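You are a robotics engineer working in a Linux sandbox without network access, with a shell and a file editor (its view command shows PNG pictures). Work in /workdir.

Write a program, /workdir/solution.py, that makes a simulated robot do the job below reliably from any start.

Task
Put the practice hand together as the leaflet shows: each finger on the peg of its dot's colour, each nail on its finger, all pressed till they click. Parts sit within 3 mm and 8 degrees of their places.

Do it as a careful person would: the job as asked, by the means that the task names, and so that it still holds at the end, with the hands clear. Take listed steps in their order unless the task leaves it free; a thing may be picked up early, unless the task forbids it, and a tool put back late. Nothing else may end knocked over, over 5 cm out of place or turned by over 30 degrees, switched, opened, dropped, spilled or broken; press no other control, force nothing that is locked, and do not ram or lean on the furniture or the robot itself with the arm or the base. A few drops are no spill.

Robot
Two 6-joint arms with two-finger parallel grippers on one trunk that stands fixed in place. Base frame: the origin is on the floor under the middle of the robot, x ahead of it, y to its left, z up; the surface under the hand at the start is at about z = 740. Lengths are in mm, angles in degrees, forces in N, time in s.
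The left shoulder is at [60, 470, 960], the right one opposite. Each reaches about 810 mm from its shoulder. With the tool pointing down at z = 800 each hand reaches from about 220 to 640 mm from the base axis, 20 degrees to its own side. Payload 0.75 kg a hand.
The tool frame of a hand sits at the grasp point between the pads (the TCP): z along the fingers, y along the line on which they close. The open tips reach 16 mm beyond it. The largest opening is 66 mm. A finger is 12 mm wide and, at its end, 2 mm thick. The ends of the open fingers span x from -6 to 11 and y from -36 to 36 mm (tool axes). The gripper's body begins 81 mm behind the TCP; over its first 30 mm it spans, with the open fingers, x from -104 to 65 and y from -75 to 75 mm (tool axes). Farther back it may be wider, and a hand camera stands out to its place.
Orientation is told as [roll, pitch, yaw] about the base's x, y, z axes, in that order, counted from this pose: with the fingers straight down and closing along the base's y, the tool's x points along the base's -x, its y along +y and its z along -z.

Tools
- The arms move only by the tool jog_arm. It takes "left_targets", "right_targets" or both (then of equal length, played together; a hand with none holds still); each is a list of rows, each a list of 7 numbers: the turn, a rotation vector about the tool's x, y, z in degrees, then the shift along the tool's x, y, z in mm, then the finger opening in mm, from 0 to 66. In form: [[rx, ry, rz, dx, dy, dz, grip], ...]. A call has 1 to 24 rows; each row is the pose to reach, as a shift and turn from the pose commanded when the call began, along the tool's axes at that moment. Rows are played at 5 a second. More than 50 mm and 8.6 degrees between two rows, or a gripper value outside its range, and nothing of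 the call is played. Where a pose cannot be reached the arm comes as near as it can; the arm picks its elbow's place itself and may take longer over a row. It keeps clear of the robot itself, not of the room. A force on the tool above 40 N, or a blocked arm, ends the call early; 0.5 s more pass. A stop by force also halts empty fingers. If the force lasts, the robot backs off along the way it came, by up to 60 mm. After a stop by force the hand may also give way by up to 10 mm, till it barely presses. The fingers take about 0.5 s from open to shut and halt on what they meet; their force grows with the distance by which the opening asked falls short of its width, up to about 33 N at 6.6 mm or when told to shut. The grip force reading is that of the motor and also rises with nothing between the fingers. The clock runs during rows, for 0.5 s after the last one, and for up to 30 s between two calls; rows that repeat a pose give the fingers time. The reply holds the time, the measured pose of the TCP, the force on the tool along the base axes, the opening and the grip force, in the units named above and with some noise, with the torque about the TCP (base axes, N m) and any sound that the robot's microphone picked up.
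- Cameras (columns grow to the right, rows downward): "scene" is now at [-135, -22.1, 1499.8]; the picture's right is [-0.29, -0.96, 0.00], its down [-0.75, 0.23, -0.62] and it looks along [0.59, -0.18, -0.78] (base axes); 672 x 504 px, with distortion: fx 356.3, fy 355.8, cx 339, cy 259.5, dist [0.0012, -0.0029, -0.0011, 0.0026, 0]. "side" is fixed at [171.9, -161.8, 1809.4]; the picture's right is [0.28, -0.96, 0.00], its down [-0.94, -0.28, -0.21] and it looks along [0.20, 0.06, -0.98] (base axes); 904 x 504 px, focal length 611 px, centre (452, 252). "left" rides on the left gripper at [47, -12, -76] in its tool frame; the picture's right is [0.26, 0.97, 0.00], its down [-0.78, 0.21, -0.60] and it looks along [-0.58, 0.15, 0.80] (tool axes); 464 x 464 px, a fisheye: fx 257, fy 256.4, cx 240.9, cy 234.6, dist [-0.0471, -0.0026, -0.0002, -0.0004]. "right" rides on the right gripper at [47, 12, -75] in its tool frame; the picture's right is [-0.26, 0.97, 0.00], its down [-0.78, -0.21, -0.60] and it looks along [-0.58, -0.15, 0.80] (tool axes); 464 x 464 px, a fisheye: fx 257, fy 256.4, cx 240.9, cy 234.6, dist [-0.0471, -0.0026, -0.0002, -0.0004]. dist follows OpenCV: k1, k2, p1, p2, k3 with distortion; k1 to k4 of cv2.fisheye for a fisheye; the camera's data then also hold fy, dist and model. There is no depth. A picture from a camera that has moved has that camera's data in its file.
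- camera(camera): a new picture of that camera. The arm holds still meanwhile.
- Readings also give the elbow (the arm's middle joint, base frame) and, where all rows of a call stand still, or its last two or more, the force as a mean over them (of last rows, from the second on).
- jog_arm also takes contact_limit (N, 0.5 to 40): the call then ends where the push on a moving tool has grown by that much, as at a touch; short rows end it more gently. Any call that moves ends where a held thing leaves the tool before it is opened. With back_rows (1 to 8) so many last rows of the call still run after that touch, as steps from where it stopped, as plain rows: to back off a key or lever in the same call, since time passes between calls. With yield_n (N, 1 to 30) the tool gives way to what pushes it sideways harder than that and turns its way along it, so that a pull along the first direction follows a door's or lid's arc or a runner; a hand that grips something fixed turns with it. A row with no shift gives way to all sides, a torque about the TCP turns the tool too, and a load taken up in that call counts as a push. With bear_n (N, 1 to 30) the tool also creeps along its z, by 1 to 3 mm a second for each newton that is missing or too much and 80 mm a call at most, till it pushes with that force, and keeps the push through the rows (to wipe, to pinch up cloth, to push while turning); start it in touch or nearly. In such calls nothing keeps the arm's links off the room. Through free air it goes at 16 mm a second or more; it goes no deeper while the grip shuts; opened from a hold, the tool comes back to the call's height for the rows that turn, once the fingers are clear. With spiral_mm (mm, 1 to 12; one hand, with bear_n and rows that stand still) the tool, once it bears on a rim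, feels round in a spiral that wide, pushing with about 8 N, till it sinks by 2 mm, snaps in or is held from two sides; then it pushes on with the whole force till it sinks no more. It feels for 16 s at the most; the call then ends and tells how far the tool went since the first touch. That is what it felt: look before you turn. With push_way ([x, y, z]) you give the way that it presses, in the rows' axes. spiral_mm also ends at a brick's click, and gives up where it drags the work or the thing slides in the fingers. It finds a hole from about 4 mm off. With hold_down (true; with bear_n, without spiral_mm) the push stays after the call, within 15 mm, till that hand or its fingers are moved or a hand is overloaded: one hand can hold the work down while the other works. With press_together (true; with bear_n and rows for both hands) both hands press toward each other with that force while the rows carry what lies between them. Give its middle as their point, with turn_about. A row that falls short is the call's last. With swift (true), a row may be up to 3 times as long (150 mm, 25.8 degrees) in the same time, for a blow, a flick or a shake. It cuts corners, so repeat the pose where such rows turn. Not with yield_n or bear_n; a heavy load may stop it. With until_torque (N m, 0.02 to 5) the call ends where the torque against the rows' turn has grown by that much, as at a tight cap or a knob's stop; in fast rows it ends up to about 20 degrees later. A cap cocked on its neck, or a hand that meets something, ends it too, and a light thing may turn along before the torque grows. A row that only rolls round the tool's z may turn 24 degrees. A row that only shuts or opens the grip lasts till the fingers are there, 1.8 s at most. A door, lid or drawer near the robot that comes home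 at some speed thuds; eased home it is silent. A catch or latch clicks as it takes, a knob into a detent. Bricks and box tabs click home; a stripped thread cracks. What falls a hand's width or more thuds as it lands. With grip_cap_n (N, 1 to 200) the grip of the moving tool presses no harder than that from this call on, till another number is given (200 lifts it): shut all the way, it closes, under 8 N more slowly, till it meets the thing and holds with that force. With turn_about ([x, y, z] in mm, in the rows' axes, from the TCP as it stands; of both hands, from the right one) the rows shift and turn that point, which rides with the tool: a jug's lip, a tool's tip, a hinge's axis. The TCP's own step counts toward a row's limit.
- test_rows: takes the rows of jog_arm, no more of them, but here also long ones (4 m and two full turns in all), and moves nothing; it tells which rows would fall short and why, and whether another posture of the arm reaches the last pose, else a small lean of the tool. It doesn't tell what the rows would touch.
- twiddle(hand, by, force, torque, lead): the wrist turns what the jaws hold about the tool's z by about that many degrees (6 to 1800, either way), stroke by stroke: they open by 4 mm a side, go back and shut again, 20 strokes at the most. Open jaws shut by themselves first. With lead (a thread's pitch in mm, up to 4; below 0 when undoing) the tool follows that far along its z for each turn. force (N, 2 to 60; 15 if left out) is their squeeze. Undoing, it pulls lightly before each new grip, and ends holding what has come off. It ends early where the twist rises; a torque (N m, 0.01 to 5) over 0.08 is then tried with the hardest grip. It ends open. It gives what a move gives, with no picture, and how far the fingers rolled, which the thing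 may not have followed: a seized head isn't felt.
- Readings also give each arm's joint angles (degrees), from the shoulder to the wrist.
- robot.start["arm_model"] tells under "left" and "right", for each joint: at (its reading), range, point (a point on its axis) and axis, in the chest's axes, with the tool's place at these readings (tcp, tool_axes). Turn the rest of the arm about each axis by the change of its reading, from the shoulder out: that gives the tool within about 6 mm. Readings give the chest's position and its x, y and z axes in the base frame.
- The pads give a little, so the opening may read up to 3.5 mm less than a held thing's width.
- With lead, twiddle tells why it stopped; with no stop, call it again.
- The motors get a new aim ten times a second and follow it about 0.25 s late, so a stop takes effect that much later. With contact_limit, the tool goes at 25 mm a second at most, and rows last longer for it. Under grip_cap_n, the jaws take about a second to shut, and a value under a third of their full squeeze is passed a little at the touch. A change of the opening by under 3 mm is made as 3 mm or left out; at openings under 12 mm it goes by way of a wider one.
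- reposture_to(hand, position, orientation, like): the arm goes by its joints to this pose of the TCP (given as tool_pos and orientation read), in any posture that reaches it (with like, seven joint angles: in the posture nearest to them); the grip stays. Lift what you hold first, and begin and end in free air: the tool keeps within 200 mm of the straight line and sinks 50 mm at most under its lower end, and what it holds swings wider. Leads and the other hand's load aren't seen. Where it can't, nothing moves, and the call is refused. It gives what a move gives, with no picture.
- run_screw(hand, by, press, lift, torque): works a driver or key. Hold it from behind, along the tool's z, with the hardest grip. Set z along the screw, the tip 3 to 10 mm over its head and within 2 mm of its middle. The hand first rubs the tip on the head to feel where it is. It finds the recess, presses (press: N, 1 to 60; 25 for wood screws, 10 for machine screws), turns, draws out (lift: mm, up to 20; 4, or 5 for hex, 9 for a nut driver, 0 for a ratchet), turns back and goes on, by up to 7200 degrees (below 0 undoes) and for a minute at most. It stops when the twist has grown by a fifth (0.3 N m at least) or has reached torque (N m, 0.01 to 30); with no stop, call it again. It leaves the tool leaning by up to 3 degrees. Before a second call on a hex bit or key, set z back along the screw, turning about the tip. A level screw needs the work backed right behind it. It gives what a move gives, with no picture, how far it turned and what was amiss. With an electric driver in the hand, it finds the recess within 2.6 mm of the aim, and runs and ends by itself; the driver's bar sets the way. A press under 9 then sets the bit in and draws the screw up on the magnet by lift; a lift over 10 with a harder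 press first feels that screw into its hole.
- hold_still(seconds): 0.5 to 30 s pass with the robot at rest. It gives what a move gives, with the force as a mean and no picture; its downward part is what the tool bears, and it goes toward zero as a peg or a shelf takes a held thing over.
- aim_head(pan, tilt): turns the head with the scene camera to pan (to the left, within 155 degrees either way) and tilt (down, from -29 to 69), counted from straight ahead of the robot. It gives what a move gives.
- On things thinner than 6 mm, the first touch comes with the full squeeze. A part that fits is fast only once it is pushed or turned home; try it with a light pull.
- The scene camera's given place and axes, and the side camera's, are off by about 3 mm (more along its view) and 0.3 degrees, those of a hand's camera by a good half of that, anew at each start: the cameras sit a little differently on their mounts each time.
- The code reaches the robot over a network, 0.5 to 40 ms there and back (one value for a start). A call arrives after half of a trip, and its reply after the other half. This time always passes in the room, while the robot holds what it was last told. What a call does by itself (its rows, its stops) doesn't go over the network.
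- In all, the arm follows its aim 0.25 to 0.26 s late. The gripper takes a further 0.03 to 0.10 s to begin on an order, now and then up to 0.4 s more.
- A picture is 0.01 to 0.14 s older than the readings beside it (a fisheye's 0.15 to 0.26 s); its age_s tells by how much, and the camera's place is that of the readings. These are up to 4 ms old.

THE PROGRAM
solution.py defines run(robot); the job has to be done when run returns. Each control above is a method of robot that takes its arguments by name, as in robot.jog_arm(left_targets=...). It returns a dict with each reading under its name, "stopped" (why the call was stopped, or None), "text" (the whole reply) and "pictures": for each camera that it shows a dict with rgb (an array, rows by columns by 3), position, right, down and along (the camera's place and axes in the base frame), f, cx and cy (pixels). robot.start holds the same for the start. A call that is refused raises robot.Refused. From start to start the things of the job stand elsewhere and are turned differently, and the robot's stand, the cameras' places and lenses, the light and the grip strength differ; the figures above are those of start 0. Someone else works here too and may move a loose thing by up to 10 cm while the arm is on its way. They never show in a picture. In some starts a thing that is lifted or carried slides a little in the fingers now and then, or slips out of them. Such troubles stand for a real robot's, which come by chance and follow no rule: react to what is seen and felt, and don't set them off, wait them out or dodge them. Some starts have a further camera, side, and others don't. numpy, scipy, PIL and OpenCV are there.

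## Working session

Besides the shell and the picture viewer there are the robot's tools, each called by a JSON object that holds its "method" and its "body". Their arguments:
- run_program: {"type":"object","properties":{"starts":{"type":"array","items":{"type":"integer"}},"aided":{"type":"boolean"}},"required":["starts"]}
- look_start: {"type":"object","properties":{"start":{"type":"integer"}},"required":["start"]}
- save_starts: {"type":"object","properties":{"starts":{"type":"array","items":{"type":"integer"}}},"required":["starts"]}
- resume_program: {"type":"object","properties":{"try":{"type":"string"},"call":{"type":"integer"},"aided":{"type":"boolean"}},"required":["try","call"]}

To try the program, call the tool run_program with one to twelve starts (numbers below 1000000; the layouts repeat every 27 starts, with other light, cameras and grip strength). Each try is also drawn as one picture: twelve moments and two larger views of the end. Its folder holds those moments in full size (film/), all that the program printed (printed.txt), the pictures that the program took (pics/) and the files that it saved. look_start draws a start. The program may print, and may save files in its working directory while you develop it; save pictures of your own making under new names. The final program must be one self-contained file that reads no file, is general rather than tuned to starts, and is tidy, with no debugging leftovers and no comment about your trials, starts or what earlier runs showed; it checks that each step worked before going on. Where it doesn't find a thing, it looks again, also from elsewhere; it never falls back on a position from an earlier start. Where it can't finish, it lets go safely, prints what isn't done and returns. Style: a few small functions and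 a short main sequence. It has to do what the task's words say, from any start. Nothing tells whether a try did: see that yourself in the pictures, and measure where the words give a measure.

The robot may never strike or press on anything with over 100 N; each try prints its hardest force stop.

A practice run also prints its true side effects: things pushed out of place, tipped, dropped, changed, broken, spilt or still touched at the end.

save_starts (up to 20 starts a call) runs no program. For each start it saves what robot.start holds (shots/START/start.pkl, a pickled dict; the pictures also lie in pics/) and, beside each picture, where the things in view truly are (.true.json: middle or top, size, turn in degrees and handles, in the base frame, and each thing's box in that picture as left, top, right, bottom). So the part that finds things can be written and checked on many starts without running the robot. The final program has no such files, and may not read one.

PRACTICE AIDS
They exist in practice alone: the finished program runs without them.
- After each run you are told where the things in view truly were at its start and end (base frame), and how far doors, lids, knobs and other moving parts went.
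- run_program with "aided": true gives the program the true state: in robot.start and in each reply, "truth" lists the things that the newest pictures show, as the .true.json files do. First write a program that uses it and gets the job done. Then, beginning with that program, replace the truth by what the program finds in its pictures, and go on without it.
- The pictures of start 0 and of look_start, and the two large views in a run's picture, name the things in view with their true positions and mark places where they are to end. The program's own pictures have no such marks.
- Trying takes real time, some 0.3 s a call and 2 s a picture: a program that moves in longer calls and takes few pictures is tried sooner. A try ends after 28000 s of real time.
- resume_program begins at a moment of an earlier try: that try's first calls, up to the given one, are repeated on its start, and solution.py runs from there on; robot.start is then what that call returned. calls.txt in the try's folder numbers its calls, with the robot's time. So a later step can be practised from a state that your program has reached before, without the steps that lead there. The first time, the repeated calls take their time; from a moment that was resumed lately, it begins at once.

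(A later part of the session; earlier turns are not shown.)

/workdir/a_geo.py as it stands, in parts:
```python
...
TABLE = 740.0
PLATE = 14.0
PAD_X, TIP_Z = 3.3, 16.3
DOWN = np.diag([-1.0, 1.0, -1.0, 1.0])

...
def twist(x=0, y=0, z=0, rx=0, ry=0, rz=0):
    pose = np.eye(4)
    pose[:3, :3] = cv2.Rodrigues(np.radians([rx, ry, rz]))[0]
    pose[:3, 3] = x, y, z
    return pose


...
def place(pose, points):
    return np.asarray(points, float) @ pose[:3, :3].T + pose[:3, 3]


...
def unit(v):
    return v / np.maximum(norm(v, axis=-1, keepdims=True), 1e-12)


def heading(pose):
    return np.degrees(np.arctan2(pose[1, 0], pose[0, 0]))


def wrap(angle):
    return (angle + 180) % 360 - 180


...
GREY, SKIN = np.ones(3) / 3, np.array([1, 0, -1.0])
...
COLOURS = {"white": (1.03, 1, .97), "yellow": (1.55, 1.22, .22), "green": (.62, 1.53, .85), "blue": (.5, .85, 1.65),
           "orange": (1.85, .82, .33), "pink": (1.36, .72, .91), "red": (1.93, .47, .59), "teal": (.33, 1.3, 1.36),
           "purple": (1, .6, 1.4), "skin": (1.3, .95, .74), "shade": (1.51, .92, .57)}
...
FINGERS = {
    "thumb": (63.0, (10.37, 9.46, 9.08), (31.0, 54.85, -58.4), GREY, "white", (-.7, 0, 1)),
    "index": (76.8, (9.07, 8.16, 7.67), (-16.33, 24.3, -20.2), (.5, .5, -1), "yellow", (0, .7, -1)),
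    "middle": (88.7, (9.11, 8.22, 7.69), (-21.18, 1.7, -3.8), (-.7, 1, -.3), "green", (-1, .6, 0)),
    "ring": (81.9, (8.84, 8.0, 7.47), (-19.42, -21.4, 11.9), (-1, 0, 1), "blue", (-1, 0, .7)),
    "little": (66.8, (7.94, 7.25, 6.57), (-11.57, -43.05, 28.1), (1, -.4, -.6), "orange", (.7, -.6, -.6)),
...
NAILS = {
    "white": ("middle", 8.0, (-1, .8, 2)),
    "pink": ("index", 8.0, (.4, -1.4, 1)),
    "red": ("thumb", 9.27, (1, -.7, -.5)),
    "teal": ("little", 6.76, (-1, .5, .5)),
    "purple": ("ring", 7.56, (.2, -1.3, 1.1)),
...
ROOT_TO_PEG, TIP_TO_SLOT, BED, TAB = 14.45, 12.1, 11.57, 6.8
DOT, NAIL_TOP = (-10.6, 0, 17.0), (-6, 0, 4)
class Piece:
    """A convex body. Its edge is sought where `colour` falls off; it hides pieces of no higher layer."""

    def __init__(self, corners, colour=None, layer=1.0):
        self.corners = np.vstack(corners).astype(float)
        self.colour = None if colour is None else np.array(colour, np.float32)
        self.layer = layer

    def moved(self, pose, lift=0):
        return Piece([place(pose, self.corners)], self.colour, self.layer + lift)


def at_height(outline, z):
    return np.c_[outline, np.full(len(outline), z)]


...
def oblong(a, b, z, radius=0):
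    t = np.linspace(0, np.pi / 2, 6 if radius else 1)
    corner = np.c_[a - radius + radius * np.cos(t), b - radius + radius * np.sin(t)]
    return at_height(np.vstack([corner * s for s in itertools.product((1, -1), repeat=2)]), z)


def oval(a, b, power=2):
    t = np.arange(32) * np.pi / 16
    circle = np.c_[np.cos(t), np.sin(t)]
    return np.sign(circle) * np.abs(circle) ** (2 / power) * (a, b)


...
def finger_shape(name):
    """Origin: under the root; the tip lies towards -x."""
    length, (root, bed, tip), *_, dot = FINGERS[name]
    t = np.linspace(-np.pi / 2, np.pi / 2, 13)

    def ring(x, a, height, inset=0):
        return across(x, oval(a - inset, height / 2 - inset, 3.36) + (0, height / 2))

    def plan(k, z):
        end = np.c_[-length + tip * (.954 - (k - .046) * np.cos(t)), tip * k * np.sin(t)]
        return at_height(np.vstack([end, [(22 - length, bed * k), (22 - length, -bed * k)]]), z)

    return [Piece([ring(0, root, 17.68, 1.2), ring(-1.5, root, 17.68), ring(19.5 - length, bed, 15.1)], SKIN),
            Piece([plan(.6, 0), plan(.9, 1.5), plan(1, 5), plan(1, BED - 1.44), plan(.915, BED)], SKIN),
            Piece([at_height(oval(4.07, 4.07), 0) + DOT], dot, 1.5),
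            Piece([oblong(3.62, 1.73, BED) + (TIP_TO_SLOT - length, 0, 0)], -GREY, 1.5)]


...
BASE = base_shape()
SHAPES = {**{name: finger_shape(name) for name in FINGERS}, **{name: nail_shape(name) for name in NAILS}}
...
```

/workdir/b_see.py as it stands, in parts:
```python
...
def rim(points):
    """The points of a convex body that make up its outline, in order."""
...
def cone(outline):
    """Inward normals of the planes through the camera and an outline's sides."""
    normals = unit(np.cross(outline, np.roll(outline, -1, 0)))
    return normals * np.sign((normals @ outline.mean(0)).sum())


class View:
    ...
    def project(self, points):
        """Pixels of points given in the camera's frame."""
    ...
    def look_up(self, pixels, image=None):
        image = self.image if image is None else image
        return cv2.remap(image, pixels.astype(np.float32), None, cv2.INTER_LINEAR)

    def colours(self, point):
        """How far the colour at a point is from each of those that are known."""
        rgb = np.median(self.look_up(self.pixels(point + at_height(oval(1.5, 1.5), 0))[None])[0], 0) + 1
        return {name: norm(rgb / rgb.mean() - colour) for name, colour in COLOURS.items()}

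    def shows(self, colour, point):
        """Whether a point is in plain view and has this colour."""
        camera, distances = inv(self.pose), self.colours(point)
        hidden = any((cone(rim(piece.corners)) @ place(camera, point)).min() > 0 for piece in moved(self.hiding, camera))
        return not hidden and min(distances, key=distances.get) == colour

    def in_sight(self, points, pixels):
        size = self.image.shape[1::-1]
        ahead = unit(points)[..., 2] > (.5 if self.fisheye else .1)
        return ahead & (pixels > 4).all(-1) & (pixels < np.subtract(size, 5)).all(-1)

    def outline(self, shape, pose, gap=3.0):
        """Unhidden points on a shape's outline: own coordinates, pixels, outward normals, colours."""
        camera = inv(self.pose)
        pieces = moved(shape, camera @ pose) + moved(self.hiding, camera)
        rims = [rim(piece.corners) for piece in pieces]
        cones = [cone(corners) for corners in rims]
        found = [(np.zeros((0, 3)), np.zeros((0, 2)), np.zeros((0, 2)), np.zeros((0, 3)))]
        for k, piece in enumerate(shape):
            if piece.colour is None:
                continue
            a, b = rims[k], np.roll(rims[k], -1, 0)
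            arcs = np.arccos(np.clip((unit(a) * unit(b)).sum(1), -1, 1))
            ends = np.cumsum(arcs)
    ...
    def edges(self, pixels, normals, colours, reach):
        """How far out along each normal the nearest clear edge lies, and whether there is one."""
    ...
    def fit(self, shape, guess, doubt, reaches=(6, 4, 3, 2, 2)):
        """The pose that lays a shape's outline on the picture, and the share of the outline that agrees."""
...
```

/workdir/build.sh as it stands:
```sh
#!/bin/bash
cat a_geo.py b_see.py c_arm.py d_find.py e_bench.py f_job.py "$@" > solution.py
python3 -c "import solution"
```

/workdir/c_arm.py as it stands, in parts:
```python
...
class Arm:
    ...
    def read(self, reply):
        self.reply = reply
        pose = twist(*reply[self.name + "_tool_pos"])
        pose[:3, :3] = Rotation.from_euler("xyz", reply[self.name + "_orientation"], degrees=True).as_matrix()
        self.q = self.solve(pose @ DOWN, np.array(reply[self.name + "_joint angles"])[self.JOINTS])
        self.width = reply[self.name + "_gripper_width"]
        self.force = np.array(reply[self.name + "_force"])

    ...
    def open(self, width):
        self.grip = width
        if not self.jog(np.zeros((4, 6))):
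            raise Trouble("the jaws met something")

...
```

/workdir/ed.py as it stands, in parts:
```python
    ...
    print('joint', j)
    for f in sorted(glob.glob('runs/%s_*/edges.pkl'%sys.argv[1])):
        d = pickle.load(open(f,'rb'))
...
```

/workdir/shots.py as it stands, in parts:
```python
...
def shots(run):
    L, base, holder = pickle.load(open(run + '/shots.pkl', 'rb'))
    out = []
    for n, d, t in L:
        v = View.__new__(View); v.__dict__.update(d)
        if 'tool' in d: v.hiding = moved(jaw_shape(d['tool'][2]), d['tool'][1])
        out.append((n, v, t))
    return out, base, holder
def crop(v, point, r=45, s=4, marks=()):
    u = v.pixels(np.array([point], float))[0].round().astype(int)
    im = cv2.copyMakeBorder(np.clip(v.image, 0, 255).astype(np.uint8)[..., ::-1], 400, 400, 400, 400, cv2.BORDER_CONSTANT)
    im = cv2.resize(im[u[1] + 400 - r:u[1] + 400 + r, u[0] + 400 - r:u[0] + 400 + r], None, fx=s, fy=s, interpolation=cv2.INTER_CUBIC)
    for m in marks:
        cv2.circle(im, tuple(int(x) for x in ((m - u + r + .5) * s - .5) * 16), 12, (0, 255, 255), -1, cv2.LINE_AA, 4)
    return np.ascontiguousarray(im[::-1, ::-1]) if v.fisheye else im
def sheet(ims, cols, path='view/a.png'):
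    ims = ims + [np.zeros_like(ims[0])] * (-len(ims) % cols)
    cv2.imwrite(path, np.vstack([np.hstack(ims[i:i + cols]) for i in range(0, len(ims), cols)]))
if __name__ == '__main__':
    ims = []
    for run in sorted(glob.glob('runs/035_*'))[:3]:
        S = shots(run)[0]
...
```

```bash
cd /workdir && python3 - <<'EOF'
s = open('a_geo.py').read()
s = s.replace('''    """A convex body. Its edge is sought where `colour` falls off; it hides pieces of no higher layer."""

    def __init__(self, corners, colour=None, layer=1.0):
        self.corners = np.vstack(corners).astype(float)
        self.colour = None if colour is None else np.array(colour, np.float32)
        self.layer = layer

    def moved(self, pose, lift=0):
        return Piece([place(pose, self.corners)], self.colour, self.layer + lift)
''','''    """A convex body, or a flat mark that faces one way.

    Its edge is sought where `colour` falls off; it hides pieces of no higher layer.
    """

    def __init__(self, corners, colour=None, layer=1.0, face=(0, 0, 0)):
        self.corners = np.vstack(corners).astype(float)
        self.colour = None if colour is None else np.array(colour, np.float32)
        self.layer, self.face = layer, np.array(face)

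    def moved(self, pose, lift=0):
        return Piece([place(pose, self.corners)], self.colour, self.layer + lift, pose[:3, :3] @ self.face)

    def shows_to(self, eye):
        return not self.face.any() or unit(eye - self.corners[0]) @ self.face > .25
''')
s = s.replace('''            Piece([at_height(oval(4.07, 4.07), 0) + DOT], dot, 1.5),
            Piece([oblong(3.62, 1.73, BED) + (TIP_TO_SLOT - length, 0, 0)], -GREY, 1.5)]''','''            Piece([at_height(oval(4.07, 4.07), 0) + DOT], dot, 1.5, UP),
            Piece([oblong(3.62, 1.73, BED) + (TIP_TO_SLOT - length, 0, 0)], -GREY, 1.5, UP),
            Piece([oblong(10.6, 2.6, 0) - (ROOT_TO_PEG, 0, 0)], -GREY, 1.5, -UP)]''')
s = s.replace("DOWN = np.diag([-1.0, 1.0, -1.0, 1.0])", "UP, DOWN = np.array([0, 0, 1.0]), np.diag([-1.0, 1.0, -1.0, 1.0])")
open('a_geo.py','w').write(s)
s = open('b_see.py').read()
s = s.replace('''    def shows(self, colour, point):
        """Whether a point is in plain view and has this colour."""
        camera, distances = inv(self.pose), self.colours(point)
        hidden = any((cone(rim(piece.corners)) @ place(camera, point)).min() > 0 for piece in moved(self.hiding, camera))
        return not hidden and min(distances, key=distances.get) == colour
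''','''    def covers(self, shape, points):
        """Which of these points lie within a shape's outline."""
        camera, covered = inv(self.pose), np.zeros(len(points), bool)
        for piece in moved(shape, camera):
            covered |= (place(camera, points) @ cone(rim(piece.corners)).T).min(1) > 0
        return covered

    def shows(self, colour, point):
        """Whether a point is in plain view and has this colour."""
        distances = self.colours(point)
        return not self.covers(self.hiding, [point])[0] and min(distances, key=distances.get) == colour
''')
s = s.replace('''        camera = inv(self.pose)
        pieces = moved(shape, camera @ pose) + moved(self.hiding, camera)
''','''        camera, eye = inv(self.pose), place(inv(pose), self.pose[:3, 3])
        shape = [piece for piece in shape if piece.shows_to(eye)]
        pieces = moved(shape, camera @ pose) + moved(self.hiding, camera)
''')
open('b_see.py','w').write(s)
EOF
./build.sh && cat > v1.py <<'EOF'
from shots import *
import time, sys
np.set_printoptions(precision=2, suppress=True, linewidth=200)
STEP=2.0
GRID = np.stack(np.meshgrid(np.arange(120, 860, STEP), np.arange(-900, 480, STEP), indexing="ij"), -1)
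def body(name): return np.vstack([p.corners for p in SHAPES[name]])
def lying(name, roll=0, pitch=0):
    pose = twist(ry=pitch) @ twist(rx=roll)
    c = place(pose, np.vstack([body(name)] + [oblong(3.5, 1.6, -6.3)] * (name in NAILS)))
    mid = (body(name).min(0) + body(name).max(0)) / 2
    return twist(*-place(pose, mid)[:2], -c[:, 2].min()) @ pose
def rests(name):
    return [(r, 0) for r in (0, 45, -45, 90, -90, 180)] if name in FINGERS else [(0, -22), (43, -6), (-43, -6), (180, 0)]
def oblongs(mask, length, width):
    cells = at_height(np.array(list(itertools.product(np.arange(-30, 31) * STEP, repeat=2))), 0)
    scores = []
    for turn in range(0, 180, 6):
        out = (np.abs(place(twist(rz=-turn), cells)[:, :2]) - (length / 2, width / 2)).max(1).reshape(61, 61)
        inner, ring = out < 0, (out > 2) & (out < 8)
        scores.append(cv2.filter2D(mask.astype(np.float32), -1, inner / inner.sum() - ring / ring.sum()))
    best = np.max(scores, 0)
    peaks = np.argwhere((best == cv2.dilate(best, np.ones((9, 9)))) & (best > .3))
    return sorted(((best[i, j], i, j, 6 * np.argmax([s[i, j] for s in scores])) for i, j in peaks), reverse=True)
def candidates(view, name, base, known):
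    onplate = (np.abs(place(inv(base), np.dstack([GRID, np.zeros(GRID.shape[:2])]))[..., :2]) < 124).all(-1)
    floor = TABLE + PLATE * onplate
    P = np.dstack([GRID, floor + (9 if name in FINGERS else 4)])
    pts = place(inv(view.pose), P); px = view.project(pts)
    flat = view.look_up(px) * view.in_sight(pts, px)[..., None]
    red, green, blue = flat.transpose(2, 0, 1); light = flat.mean(2)
    if name in FINGERS: mask = (red - blue > .22 * light + 6) & (green > blue)
    else:
        mask = norm(flat / (light[..., None] + 1) - COLOURS[name], axis=2) < .3
        if name == 'white': mask &= light > 1.25 * np.percentile(light[light > 0], 70)
    mask[mask] = ~view.covers(known, P[mask])
    size = np.ptp(body(name), axis=0)
    return [(s, twist(*GRID[i, j], floor[i, j], rz=t)) for s, i, j, t in oblongs(mask, size[0], size[1])]
def lies(view, name, spot):
    out = []
    for (r, p), turn in itertools.product(rests(name), (0, 180)):
        rest = lying(name, r, p); shape = moved(SHAPES[name], rest)
        pose, share = view.fit(shape, spot @ twist(rz=turn), (6, 6, 4, 12, 5, 8) if name in FINGERS else (5, 5, 2, 2, 2, 12), (8, 6, 4, 2, 2))
        n = len(view.outline(shape, pose)[0])
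        out.append((share, n, r, turn, pose @ rest, pose))
    return out
if __name__ == '__main__':
  ims = []
  for run in sorted(glob.glob('runs/%s_*' % sys.argv[1])):
    try: S, base, holder = shots(run)
    except FileNotFoundError: continue
    for n, v, t in S[:-1]:
        if not t: continue
        t0 = time.time(); C = candidates(v, n, base, moved(BASE[1:], base)); t1 = time.time()
        d = [norm(c[1][:2, 3] - t['centre'][:2]) for c in C]
        if not C or min(d) > 15: print(n, t['tilt'], 'MISSED', [(round(c[0], 2), round(x)) for c, x in zip(C, d)]); continue
        k = int(np.argmin(d)); L = sorted(lies(v, n, C[k][1]), key=lambda l: -l[1] * (l[0] - .5) if n in FINGERS else -l[0])
        tilt = lambda p: round(np.degrees(np.arccos(p[2, 2])))
        print('%7s %3d' % (n, t['tilt']), 'cand %d/%d %.2f d%.0f' % (k, len(C), C[k][0], d[k]), 'yaw err %4.0f' % wrap(heading(L[0][4]) + 90 * 0 - t['yaw'] - 90), 'z %.1f' % (L[0][5][2, 3] - TABLE), [('%.2f' % l[0], l[1], l[2], l[3], tilt(l[4])) for l in L[:4]], '%.1f %.1f' % (t1 - t0, time.time() - t1))
        r = 90 if n in FINGERS else 45
        im = cv2.resize(crop(v, t['centre'], r, 270 // r, v.outline(SHAPES[n], L[0][4])[1]), (270, 270), interpolation=cv2.INTER_AREA); cv2.putText(im, '%s %d/%d' % (n, t['tilt'], tilt(L[0][4])), (3, 15), 0, .5, (0, 255, 255)); ims.append(im)
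  sheet(ims, 6)
EOF
python3 v1.py 035
```

```text
  white  22 cand 0/21 0.91 d3 yaw err   -4 z -0.7 [('1.00', 28, 0, 0, 22), ('1.00', 28, 43, 0, 44), ('1.00', 27, 180, 0, 180), ('0.72', 25, -43, 0, 43)] 0.5 0.1
  white  22 cand 0/11 0.97 d3 yaw err   -4 z -0.1 [('1.00', 37, 0, 0, 22), ('1.00', 37, 43, 0, 43), ('1.00', 36, 180, 0, 179), ('0.76', 33, 43, 180, 43)] 0.4 0.1
   pink  22 cand 0/11 0.93 d2 yaw err  -18 z -0.1 [('1.00', 27, 0, 0, 22), ('1.00', 27, 43, 0, 44), ('0.85', 26, 180, 0, 180), ('0.73', 26, -43, 180, 43)] 0.4 0.1
   pink  22 cand 0/12 0.92 d4 yaw err  -18 z -0.1 [('1.00', 37, 0, 0, 22), ('0.95', 37, 43, 0, 42), ('0.92', 36, 180, 0, 179), ('0.65', 34, -43, 0, 42)] 0.4 0.1
    red 180 cand 0/1 0.74 d1 yaw err -122 z 0.2 [('1.00', 29, 180, 180, 180), ('0.78', 27, 0, 180, 21), ('0.69', 29, -43, 180, 44), ('0.64', 28, 180, 0, 180)] 0.4 0.1
    red 180 cand 0/1 0.42 d1 yaw err -123 z 0.3 [('1.00', 38, -43, 180, 43), ('1.00', 38, 180, 180, 180), ('0.72', 35, 0, 180, 21), ('0.66', 38, 180, 0, 180)] 0.4 0.1
   teal  48 cand 1/3 0.30 d5 yaw err   41 z -0.3 [('1.00', 22, 43, 180, 44), ('0.95', 22, -43, 0, 44), ('0.46', 24, 0, 0, 22), ('0.46', 24, 180, 180, 180)] 0.4 0.1
   teal  48 cand 1/2 0.42 d5 yaw err   41 z -0.7 [('1.00', 31, 43, 180, 45), ('0.90', 31, -43, 0, 45), ('0.41', 34, 180, 0, 180), ('0.35', 34, 43, 0, 43)] 0.4 0.1
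 purple 180 cand 0/1 0.80 d1 yaw err  168 z -0.2 [('0.95', 22, 180, 0, 179), ('0.87', 23, 43, 0, 43), ('0.68', 25, 0, 0, 22), ('0.67', 21, 43, 180, 43)] 0.4 0.1
 purple 180 cand 0/1 0.77 d3 yaw err  169 z 0.5 [('1.00', 35, 180, 0, 180), ('0.78', 36, 0, 0, 22), ('0.71', 34, 180, 180, 180), ('0.63', 35, -43, 0, 43)] 0.4 0.1
  white  44 cand 0/9 0.85 d6 yaw err   -4 z 0.1 [('1.00', 27, -43, 180, 43), ('1.00', 27, 180, 180, 180), ('0.70', 27, 180, 0, 180), ('0.67', 24, 0, 180, 22)] 0.5 0.1
  white  44 cand 0/33 0.82 d6 yaw err   -5 z 1.0 [('1.00', 35, -43, 180, 43), ('0.72', 36, 180, 180, 180), ('0.67', 33, -43, 0, 43), ('0.61', 36, 180, 0, 180)] 0.4 0.1
   pink 180 cand 0/16 0.96 d6 yaw err -160 z -0.5 [('1.00', 28, -43, 180, 44), ('1.00', 27, 180, 180, 180), ('0.74', 27, 0, 0, 22), ('0.67', 27, 180, 0, 180)] 0.4 0.1
   pink 180 cand 0/11 0.92 d7 yaw err -160 z 1.3 [('1.00', 37, 180, 180, 179), ('0.94', 36, -43, 180, 43), ('0.72', 36, 180, 0, 180), ('0.68', 37, 43, 0, 43)] 0.4 0.1
    red 180 cand 0/1 0.69 d6 yaw err -123 z 0.6 [('1.00', 28, 180, 180, 180), ('0.76', 29, -43, 180, 44), ('0.74', 27, 0, 180, 21), ('0.71', 28, 180, 0, 180)] 0.4 0.1
    red 180 cand 0/1 0.33 d6 yaw err -123 z 0.8 [('1.00', 38, -43, 180, 43), ('1.00', 38, 180, 180, 180), ('0.58', 36, 0, 180, 21), ('0.58', 38, 180, 0, 180)] 0.4 0.1
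   teal 180 cand 0/1 0.67 d5 yaw err  152 z 0.3 [('1.00', 29, 180, 180, 180), ('0.79', 29, 180, 0, 180), ('0.77', 30, 0, 0, 22), ('0.64', 28, -43, 180, 43)] 0.4 0.1
   teal 180 cand 0/1 0.69 d5 yaw err  152 z -0.1 [('1.00', 34, 180, 180, 180), ('0.77', 31, 0, 180, 21), ('0.72', 36, 0, 0, 22), ('0.71', 34, 180, 0, 180)] 0.5 0.1
 purple 180 cand 0/1 0.76 d7 yaw err  168 z -0.1 [('0.90', 21, 180, 0, 180), ('0.83', 23, 43, 0, 43), ('0.75', 24, 0, 0, 22), ('0.68', 22, -43, 180, 43)] 0.4 0.1
 purple 180 cand 0/1 0.80 d7 yaw err  168 z 1.2 [('1.00', 35, 180, 0, 180), ('0.92', 37, 0, 0, 22), ('0.64', 33, 43, 180, 43), ('0.62', 34, -43, 180, 43)] 0.4 0.1
  white  44 cand 8/11 0.55 d2 yaw err   -4 z -0.3 [('1.00', 23, 43, 0, 44), ('0.86', 22, -43, 180, 44), ('0.52', 21, 0, 180, 22), ('0.50', 24, 43, 180, 43)] 0.4 0.1
  white  44 cand 4/10 0.54 d2 yaw err   -4 z 0.7 [('1.00', 34, 43, 0, 43), ('0.76', 33, -43, 180, 43), ('0.44', 36, 43, 180, 43), ('0.44', 36, 180, 180, 180)] 0.4 0.1
   pink  44 cand 0/12 0.96 d2 yaw err  -29 z -0.1 [('1.00', 28, 43, 0, 43), ('0.82', 28, 0, 0, 22), ('0.78', 27, -43, 180, 43), ('0.70', 27, 180, 180, 180)] 0.5 0.1
   pink  44 cand 0/6 0.94 d2 yaw err  -28 z -0.3 [('1.00', 37, 43, 0, 44), ('0.97', 37, 0, 0, 22), ('0.92', 37, 180, 0, 180), ('0.79', 33, 0, 180, 22)] 0.4 0.1
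    red 180 cand 0/1 0.68 d3 yaw err -122 z 0.3 [('1.00', 29, 180, 180, 180), ('0.81', 27, 0, 180, 21), ('0.67', 30, -43, 180, 43), ('0.62', 29, 180, 0, 180)] 0.5 0.1
    red 180 cand 0/1 0.71 d1 yaw err -118 z -1.5 [('1.00', 39, -43, 180, 44), ('1.00', 39, 180, 180, 180), ('0.89', 38, 0, 180, 21), ('0.54', 39, 43, 0, 43)] 0.4 0.1
   teal  22 cand 0/2 0.55 d2 yaw err   25 z -0.4 [('1.00', 22, 0, 180, 22), ('0.75', 24, 180, 180, 180), ('0.67', 24, 180, 0, 180), ('0.62', 24, 0, 0, 22)] 0.4 0.1
   teal  22 cand 0/1 0.70 d4 yaw err   26 z -0.5 [('1.00', 34, 0, 180, 22), ('0.80', 35, 180, 180, 180), ('0.78', 36, 43, 180, 44), ('0.57', 35, 0, 0, 22)] 0.4 0.1
```

```bash
cd /workdir && python3 v1.py 036
```

```text
  index   0 cand 0/16 0.91 d3 yaw err  -20 z -0.8 [('0.96', 76, 0, 180, 1), ('0.84', 74, -45, 180, 24), ('0.82', 76, -90, 180, 105), ('0.80', 79, 180, 180, 171)] 0.4 0.2
  index   0 cand 0/9 0.96 d3 yaw err  -19 z -0.8 [('0.95', 103, 0, 180, 2), ('0.94', 103, -45, 180, 2), ('0.79', 106, -90, 180, 102), ('0.78', 104, 45, 180, 45)] 0.4 0.3
 middle   5 cand 0/30 0.80 d8 yaw err   -3 z 15.9 [('0.95', 81, 0, 180, 3), ('0.84', 86, -90, 180, 107), ('0.80', 79, -45, 180, 21), ('0.77', 83, 45, 180, 58)] 0.5 0.2
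 middle   5 cand 0/13 0.76 d6 yaw err   -3 z 16.8 [('0.92', 124, 0, 180, 3), ('0.89', 124, -45, 180, 5), ('0.79', 126, 45, 180, 56), ('0.78', 130, -90, 180, 105)] 0.4 0.3
   ring  38 cand 3/31 0.69 d2 yaw err   21 z 13.3 [('0.75', 77, -45, 0, 42), ('0.75', 79, 0, 0, 29), ('0.65', 78, 45, 0, 49), ('0.61', 79, 90, 0, 65)] 0.4 0.2
   ring  38 cand 2/14 0.67 d3 yaw err   20 z 20.6 [('0.88', 117, -45, 0, 38), ('0.66', 122, 45, 0, 43), ('0.62', 104, -90, 0, 101), ('0.57', 105, 0, 0, 27)] 0.4 0.3
 little  42 cand 6/24 0.59 d2 yaw err   41 z 2.2 [('0.73', 60, -45, 180, 45), ('0.70', 60, -90, 180, 77), ('0.55', 76, 45, 180, 42), ('0.56', 59, 45, 0, 50)] 0.4 0.2
 little  42 cand 3/7 0.63 d2 yaw err   42 z 4.2 [('0.77', 77, -45, 180, 47), ('0.74', 77, -90, 180, 76), ('0.57', 75, 45, 0, 61), ('0.53', 87, 90, 180, 97)] 0.4 0.2
  thumb  90 cand 0/10 0.90 d5 yaw err  -89 z 15.7 [('0.81', 74, 90, 180, 90), ('0.59', 74, -45, 180, 29), ('0.58', 81, 45, 180, 44), ('0.59', 73, -90, 0, 97)] 0.4 0.2
  thumb  90 cand 0/10 0.87 d5 yaw err  -89 z 12.2 [('0.71', 86, 90, 180, 90), ('0.52', 85, -45, 180, 49), ('0.52', 83, -90, 180, 90), ('0.51', 72, 45, 0, 52)] 0.4 0.2
  index   0 cand 1/14 0.89 d10 yaw err  -19 z 16.2 [('1.00', 80, 0, 0, 1), ('0.96', 81, -45, 0, 6), ('0.88', 66, 90, 0, 83), ('0.88', 65, -90, 0, 99)] 0.4 0.2
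  index   0 cand 0/8 0.91 d8 yaw err  -20 z 15.2 [('0.99', 108, 0, 0, 0), ('0.98', 109, -45, 0, 2), ('0.77', 111, 180, 0, 177), ('0.73', 109, 45, 0, 46)] 0.4 0.2
 middle   0 cand 0/9 0.95 d6 yaw err   -4 z 0.8 [('1.00', 84, 0, 0, 2), ('0.98', 85, -45, 0, 6), ('0.87', 84, -90, 0, 107), ('0.85', 86, 180, 0, 175)] 0.4 0.2
 middle   0 cand 0/10 0.88 d6 yaw err   -4 z -0.6 [('0.96', 103, -45, 0, 2), ('0.95', 105, 0, 0, 2), ('0.86', 109, -90, 0, 106), ('0.81', 110, 180, 0, 175)] 0.4 0.2
   ring  37 cand 0/20 0.88 d9 yaw err   15 z 16.7 [('0.87', 87, 45, 0, 37), ('0.71', 85, 90, 0, 66), ('0.66', 85, 180, 0, 147), ('0.62', 84, -45, 0, 47)] 0.4 0.2
   ring  37 cand 1/15 0.81 d7 yaw err   15 z 16.3 [('0.91', 119, 45, 0, 37), ('0.71', 117, 0, 0, 6), ('0.68', 121, 180, 0, 172), ('0.69', 107, -45, 0, 47)] 0.4 0.3
 little   0 cand 0/15 0.93 d5 yaw err   28 z -0.2 [('0.98', 64, 0, 0, 1), ('0.97', 65, 45, 0, 6), ('0.91', 65, -45, 0, 9), ('0.84', 50, -90, 0, 96)] 0.4 0.2
 little   0 cand 0/8 0.93 d7 yaw err   28 z 1.4 [('0.91', 92, -45, 0, 2), ('0.90', 91, 0, 0, 2), ('0.82', 72, 90, 0, 101), ('0.67', 94, 180, 0, 176)] 0.4 0.2
  thumb  28 cand 0/14 0.84 d3 yaw err  -60 z 17.4 [('0.94', 70, -45, 180, 27), ('0.90', 71, 0, 180, 23), ('0.65', 72, 90, 180, 95), ('0.65', 68, -90, 180, 77)] 0.4 0.2
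  thumb  28 cand 0/40 0.88 d1 yaw err  -60 z 17.7 [('0.89', 102, -45, 180, 29), ('0.87', 102, 0, 180, 27), ('0.68', 111, -90, 180, 91), ('0.64', 100, 90, 180, 89)] 0.4 0.2
  index  90 cand 0/27 0.77 d4 yaw err  -91 z 15.0 [('0.88', 73, -90, 180, 93), ('0.82', 77, 90, 180, 86), ('0.77', 79, -45, 180, 28), ('0.74', 82, 0, 180, 4)] 0.4 0.2
  index  90 cand 0/12 0.88 d4 yaw err  -89 z 14.4 [('0.79', 109, -90, 180, 92), ('0.76', 112, -45, 180, 32), ('0.69', 121, 45, 180, 47), ('0.68', 120, 0, 180, 10)] 0.4 0.2
 middle   0 cand 0/38 0.91 d4 yaw err   -5 z -1.3 [('0.94', 86, 0, 0, 4), ('0.85', 85, 45, 0, 19), ('0.86', 74, -45, 0, 63), ('0.87', 71, 90, 0, 88)] 0.4 0.2
 middle   0 cand 0/21 0.88 d4 yaw err   -5 z 0.8 [('0.99', 118, -45, 0, 1), ('0.97', 117, 0, 0, 1), ('0.83', 121, 180, 0, 174), ('0.82', 119, -90, 0, 104)] 0.4 0.3
   ring   0 cand 1/21 0.78 d2 yaw err   12 z 15.2 [('1.00', 86, 0, 0, 1), ('0.83', 86, 180, 0, 177), ('0.73', 86, 45, 0, 38), ('0.71', 84, -45, 0, 46)] 0.4 0.2
   ring   0 cand 1/6 0.67 d3 yaw err   11 z 14.0 [('0.95', 121, 0, 0, 1), ('0.95', 120, -45, 0, 2), ('0.80', 123, -90, 0, 105), ('0.73', 124, 180, 0, 177)] 0.4 0.2
 little   0 cand 0/29 0.88 d0 yaw err   28 z 15.4 [('0.99', 73, 0, 0, 1), ('0.93', 73, 45, 0, 8), ('0.76', 75, 180, 0, 176), ('0.81', 57, 90, 0, 82)] 0.4 0.2
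 little   0 cand 0/17 0.92 d3 yaw err   28 z 15.9 [('1.00', 97, 0, 0, 1), ('1.00', 97, -45, 0, 1), ('0.99', 95, 45, 0, 6), ('0.76', 97, 180, 0, 177)] 0.4 0.2
  thumb   0 cand 6/23 0.65 d5 yaw err  -58 z 15.2 [('0.91', 69, 0, 180, 1), ('0.82', 73, -90, 180, 94), ('0.84', 67, -45, 180, 16), ('0.75', 72, 45, 180, 49)] 0.4 0.2
  thumb   0 cand 1/14 0.75 d2 yaw err  -59 z 17.4 [('0.95', 96, 0, 180, 2), ('0.90', 96, -45, 180, 1), ('0.72', 102, 180, 180, 176), ('0.71', 102, -90, 180, 98)] 0.4 0.2
  index   0 cand 3/16 0.69 d4 yaw err  -20 z 0.2 [('0.85', 74, 0, 180, 4), ('0.72', 75, -90, 180, 104), ('0.67', 76, 180, 180, 170), ('0.65', 79, 180, 0, 156)] 0.4 0.2
  index   0 cand 3/8 0.73 d4 yaw err  -19 z 0.4 [('0.81', 106, 0, 180, 1), ('0.80', 104, -45, 180, 4), ('0.66', 102, 90, 180, 84), ('0.64', 106, -90, 180, 105)] 0.4 0.2
   ring   0 cand 0/38 0.85 d1 yaw err   12 z 14.8 [('1.00', 90, 0, 0, 1), ('0.98', 92, -45, 0, 7), ('0.82', 91, 180, 0, 178), ('0.78', 90, 45, 0, 41)] 0.4 0.2
   ring   0 cand 2/19 0.77 d1 yaw err   12 z 14.8 [('0.99', 111, 0, 0, 1), ('0.98', 112, -45, 0, 2), ('0.84', 114, -90, 0, 107), ('0.78', 113, 180, 0, 177)] 0.4 0.3
 little   0 cand 0/33 0.91 d2 yaw err   28 z 14.8 [('0.99', 68, 0, 0, 1), ('0.87', 68, -45, 0, 7), ('0.74', 70, 180, 0, 176), ('0.81', 54, -90, 0, 82)] 0.4 0.2
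 little   0 cand 0/22 0.90 d1 yaw err   27 z 16.5 [('0.99', 101, -45, 0, 3), ('0.99', 100, 0, 0, 2), ('0.77', 103, 180, 0, 177), ('0.72', 95, 90, 0, 90)] 0.4 0.3
```

```bash
cd /workdir && cat > v2.py <<'EOF'
from v1 import *
def agree(view, shape, pose, tol=.45):
    _, pixels, normals, colours = view.outline(shape, pose, 1.5)
    offsets, clear = view.edges(pixels, normals, colours, 2)
    return (np.exp(-(offsets / tol) ** 2) * clear).mean()
for run in sorted(glob.glob('runs/035_*')):
    try: S, base, holder = shots(run)
    except FileNotFoundError: continue
    for n, v, t in S[:-1]:
        if not t: continue
        C = candidates(v, n, base, moved(BASE[1:], base))
        d = [norm(c[1][:2, 3] - t['centre'][:2]) for c in C]
        k = int(np.argmin(d)); L = sorted(((agree(v, SHAPES[n], l[4]), l) for l in lies(v, n, C[k][1])), key=lambda x: -x[0])
        print('%7s %3d' % (n, t['tilt']), [('%.2f' % a, l[2], l[3], '%.1f' % (l[5][2,3] - TABLE)) for a, l in L[:4]])
EOF
python3 v2.py
```

```text
  white  22 [('0.86', 0, 0, '-0.7'), ('0.71', 180, 0, '-0.2'), ('0.47', -43, 180, '-0.3'), ('0.44', 43, 0, '-1.3')]
  white  22 [('0.91', 0, 0, '-0.1'), ('0.79', 43, 0, '0.5'), ('0.70', 180, 0, '1.2'), ('0.43', -43, 180, '-0.2')]
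   pink  22 [('0.78', 0, 0, '-0.1'), ('0.70', 43, 0, '0.0'), ('0.60', 180, 0, '0.3'), ('0.39', 180, 180, '0.1')]
   pink  22 [('0.76', 0, 0, '-0.1'), ('0.61', 180, 0, '1.5'), ('0.50', 43, 0, '1.0'), ('0.35', -43, 180, '-0.1')]
    red 180 [('0.91', 180, 180, '0.2'), ('0.51', 0, 180, '0.4'), ('0.48', -43, 180, '-0.7'), ('0.44', 0, 0, '-0.1')]
    red 180 [('0.91', 180, 180, '0.8'), ('0.71', -43, 180, '0.3'), ('0.53', 0, 180, '0.2'), ('0.37', 0, 0, '-0.1')]
   teal  48 [('0.62', -43, 0, '-0.4'), ('0.60', 43, 180, '-0.3'), ('0.22', 0, 0, '-0.4'), ('0.19', 180, 180, '0.5')]
   teal  48 [('0.48', 43, 180, '-0.7'), ('0.46', -43, 0, '-0.4'), ('0.27', 43, 0, '0.0'), ('0.20', 180, 180, '0.1')]
 purple 180 [('0.80', 180, 0, '-0.2'), ('0.48', 180, 180, '0.2'), ('0.44', 43, 180, '-0.3'), ('0.38', -43, 180, '-0.2')]
 purple 180 [('0.86', 180, 0, '0.5'), ('0.61', 0, 0, '-0.9'), ('0.44', -43, 180, '-0.3'), ('0.36', -43, 0, '-0.5')]
  white  44 [('0.81', -43, 180, '0.1'), ('0.72', 180, 180, '-0.2'), ('0.43', 0, 0, '-0.1'), ('0.43', 0, 180, '-0.0')]
  white  44 [('0.71', -43, 180, '1.0'), ('0.41', 180, 180, '-0.4'), ('0.41', 43, 0, '-0.5'), ('0.39', 0, 0, '-0.1')]
   pink 180 [('0.83', 180, 180, '0.6'), ('0.52', -43, 180, '-0.5'), ('0.40', 0, 0, '-0.1'), ('0.36', 180, 0, '0.1')]
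   pink 180 [('0.83', 180, 180, '1.3'), ('0.65', -43, 180, '1.2'), ('0.39', 0, 180, '0.3'), ('0.37', 0, 0, '0.0')]
    red 180 [('0.91', 180, 180, '0.6'), ('0.55', -43, 180, '-0.7'), ('0.50', 0, 180, '0.5'), ('0.47', 0, 0, '0.0')]
    red 180 [('0.88', 180, 180, '1.5'), ('0.65', -43, 180, '0.8'), ('0.38', 0, 180, '0.6'), ('0.32', 0, 0, '-0.2')]
   teal 180 [('0.91', 180, 180, '0.3'), ('0.49', 0, 180, '0.4'), ('0.47', 43, 180, '0.3'), ('0.47', -43, 180, '0.1')]
   teal 180 [('0.89', 180, 180, '-0.1'), ('0.52', 43, 180, '0.2'), ('0.51', 0, 180, '0.1'), ('0.43', -43, 180, '0.1')]
 purple 180 [('0.68', 43, 0, '-0.2'), ('0.67', 180, 0, '-0.1'), ('0.59', 0, 0, '0.0'), ('0.47', 180, 180, '0.1')]
 purple 180 [('0.66', 180, 0, '1.2'), ('0.55', 0, 0, '-0.8'), ('0.43', 43, 180, '-0.1'), ('0.37', 180, 180, '0.4')]
  white  44 [('0.79', 43, 0, '-0.3'), ('0.55', -43, 180, '-0.0'), ('0.29', 43, 180, '-0.3'), ('0.25', 180, 0, '-0.2')]
  white  44 [('0.80', 43, 0, '0.7'), ('0.52', -43, 180, '0.3'), ('0.28', 180, 0, '0.0'), ('0.26', 43, 180, '-0.3')]
   pink  44 [('0.82', 43, 0, '-0.1'), ('0.48', -43, 180, '-0.1'), ('0.48', 0, 0, '-0.0'), ('0.45', 180, 180, '0.2')]
   pink  44 [('0.79', 43, 0, '-0.3'), ('0.58', 180, 0, '0.1'), ('0.56', 0, 0, '-0.7'), ('0.37', -43, 180, '0.1')]
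    red 180 [('0.93', 180, 180, '0.3'), ('0.56', -43, 180, '-0.7'), ('0.56', 0, 180, '0.4'), ('0.45', 0, 0, '-0.1')]
    red 180 [('0.93', 180, 180, '0.4'), ('0.81', -43, 180, '-1.5'), ('0.75', 0, 180, '-0.2'), ('0.32', 180, 0, '-0.1')]
   teal  22 [('0.70', 0, 180, '-0.4'), ('0.55', 180, 180, '-0.1'), ('0.40', 180, 0, '0.0'), ('0.40', 43, 180, '-0.2')]
   teal  22 [('0.84', 0, 180, '-0.5'), ('0.64', 180, 180, '-0.3'), ('0.61', 43, 180, '-0.6'), ('0.39', 0, 0, '-0.4')]
```

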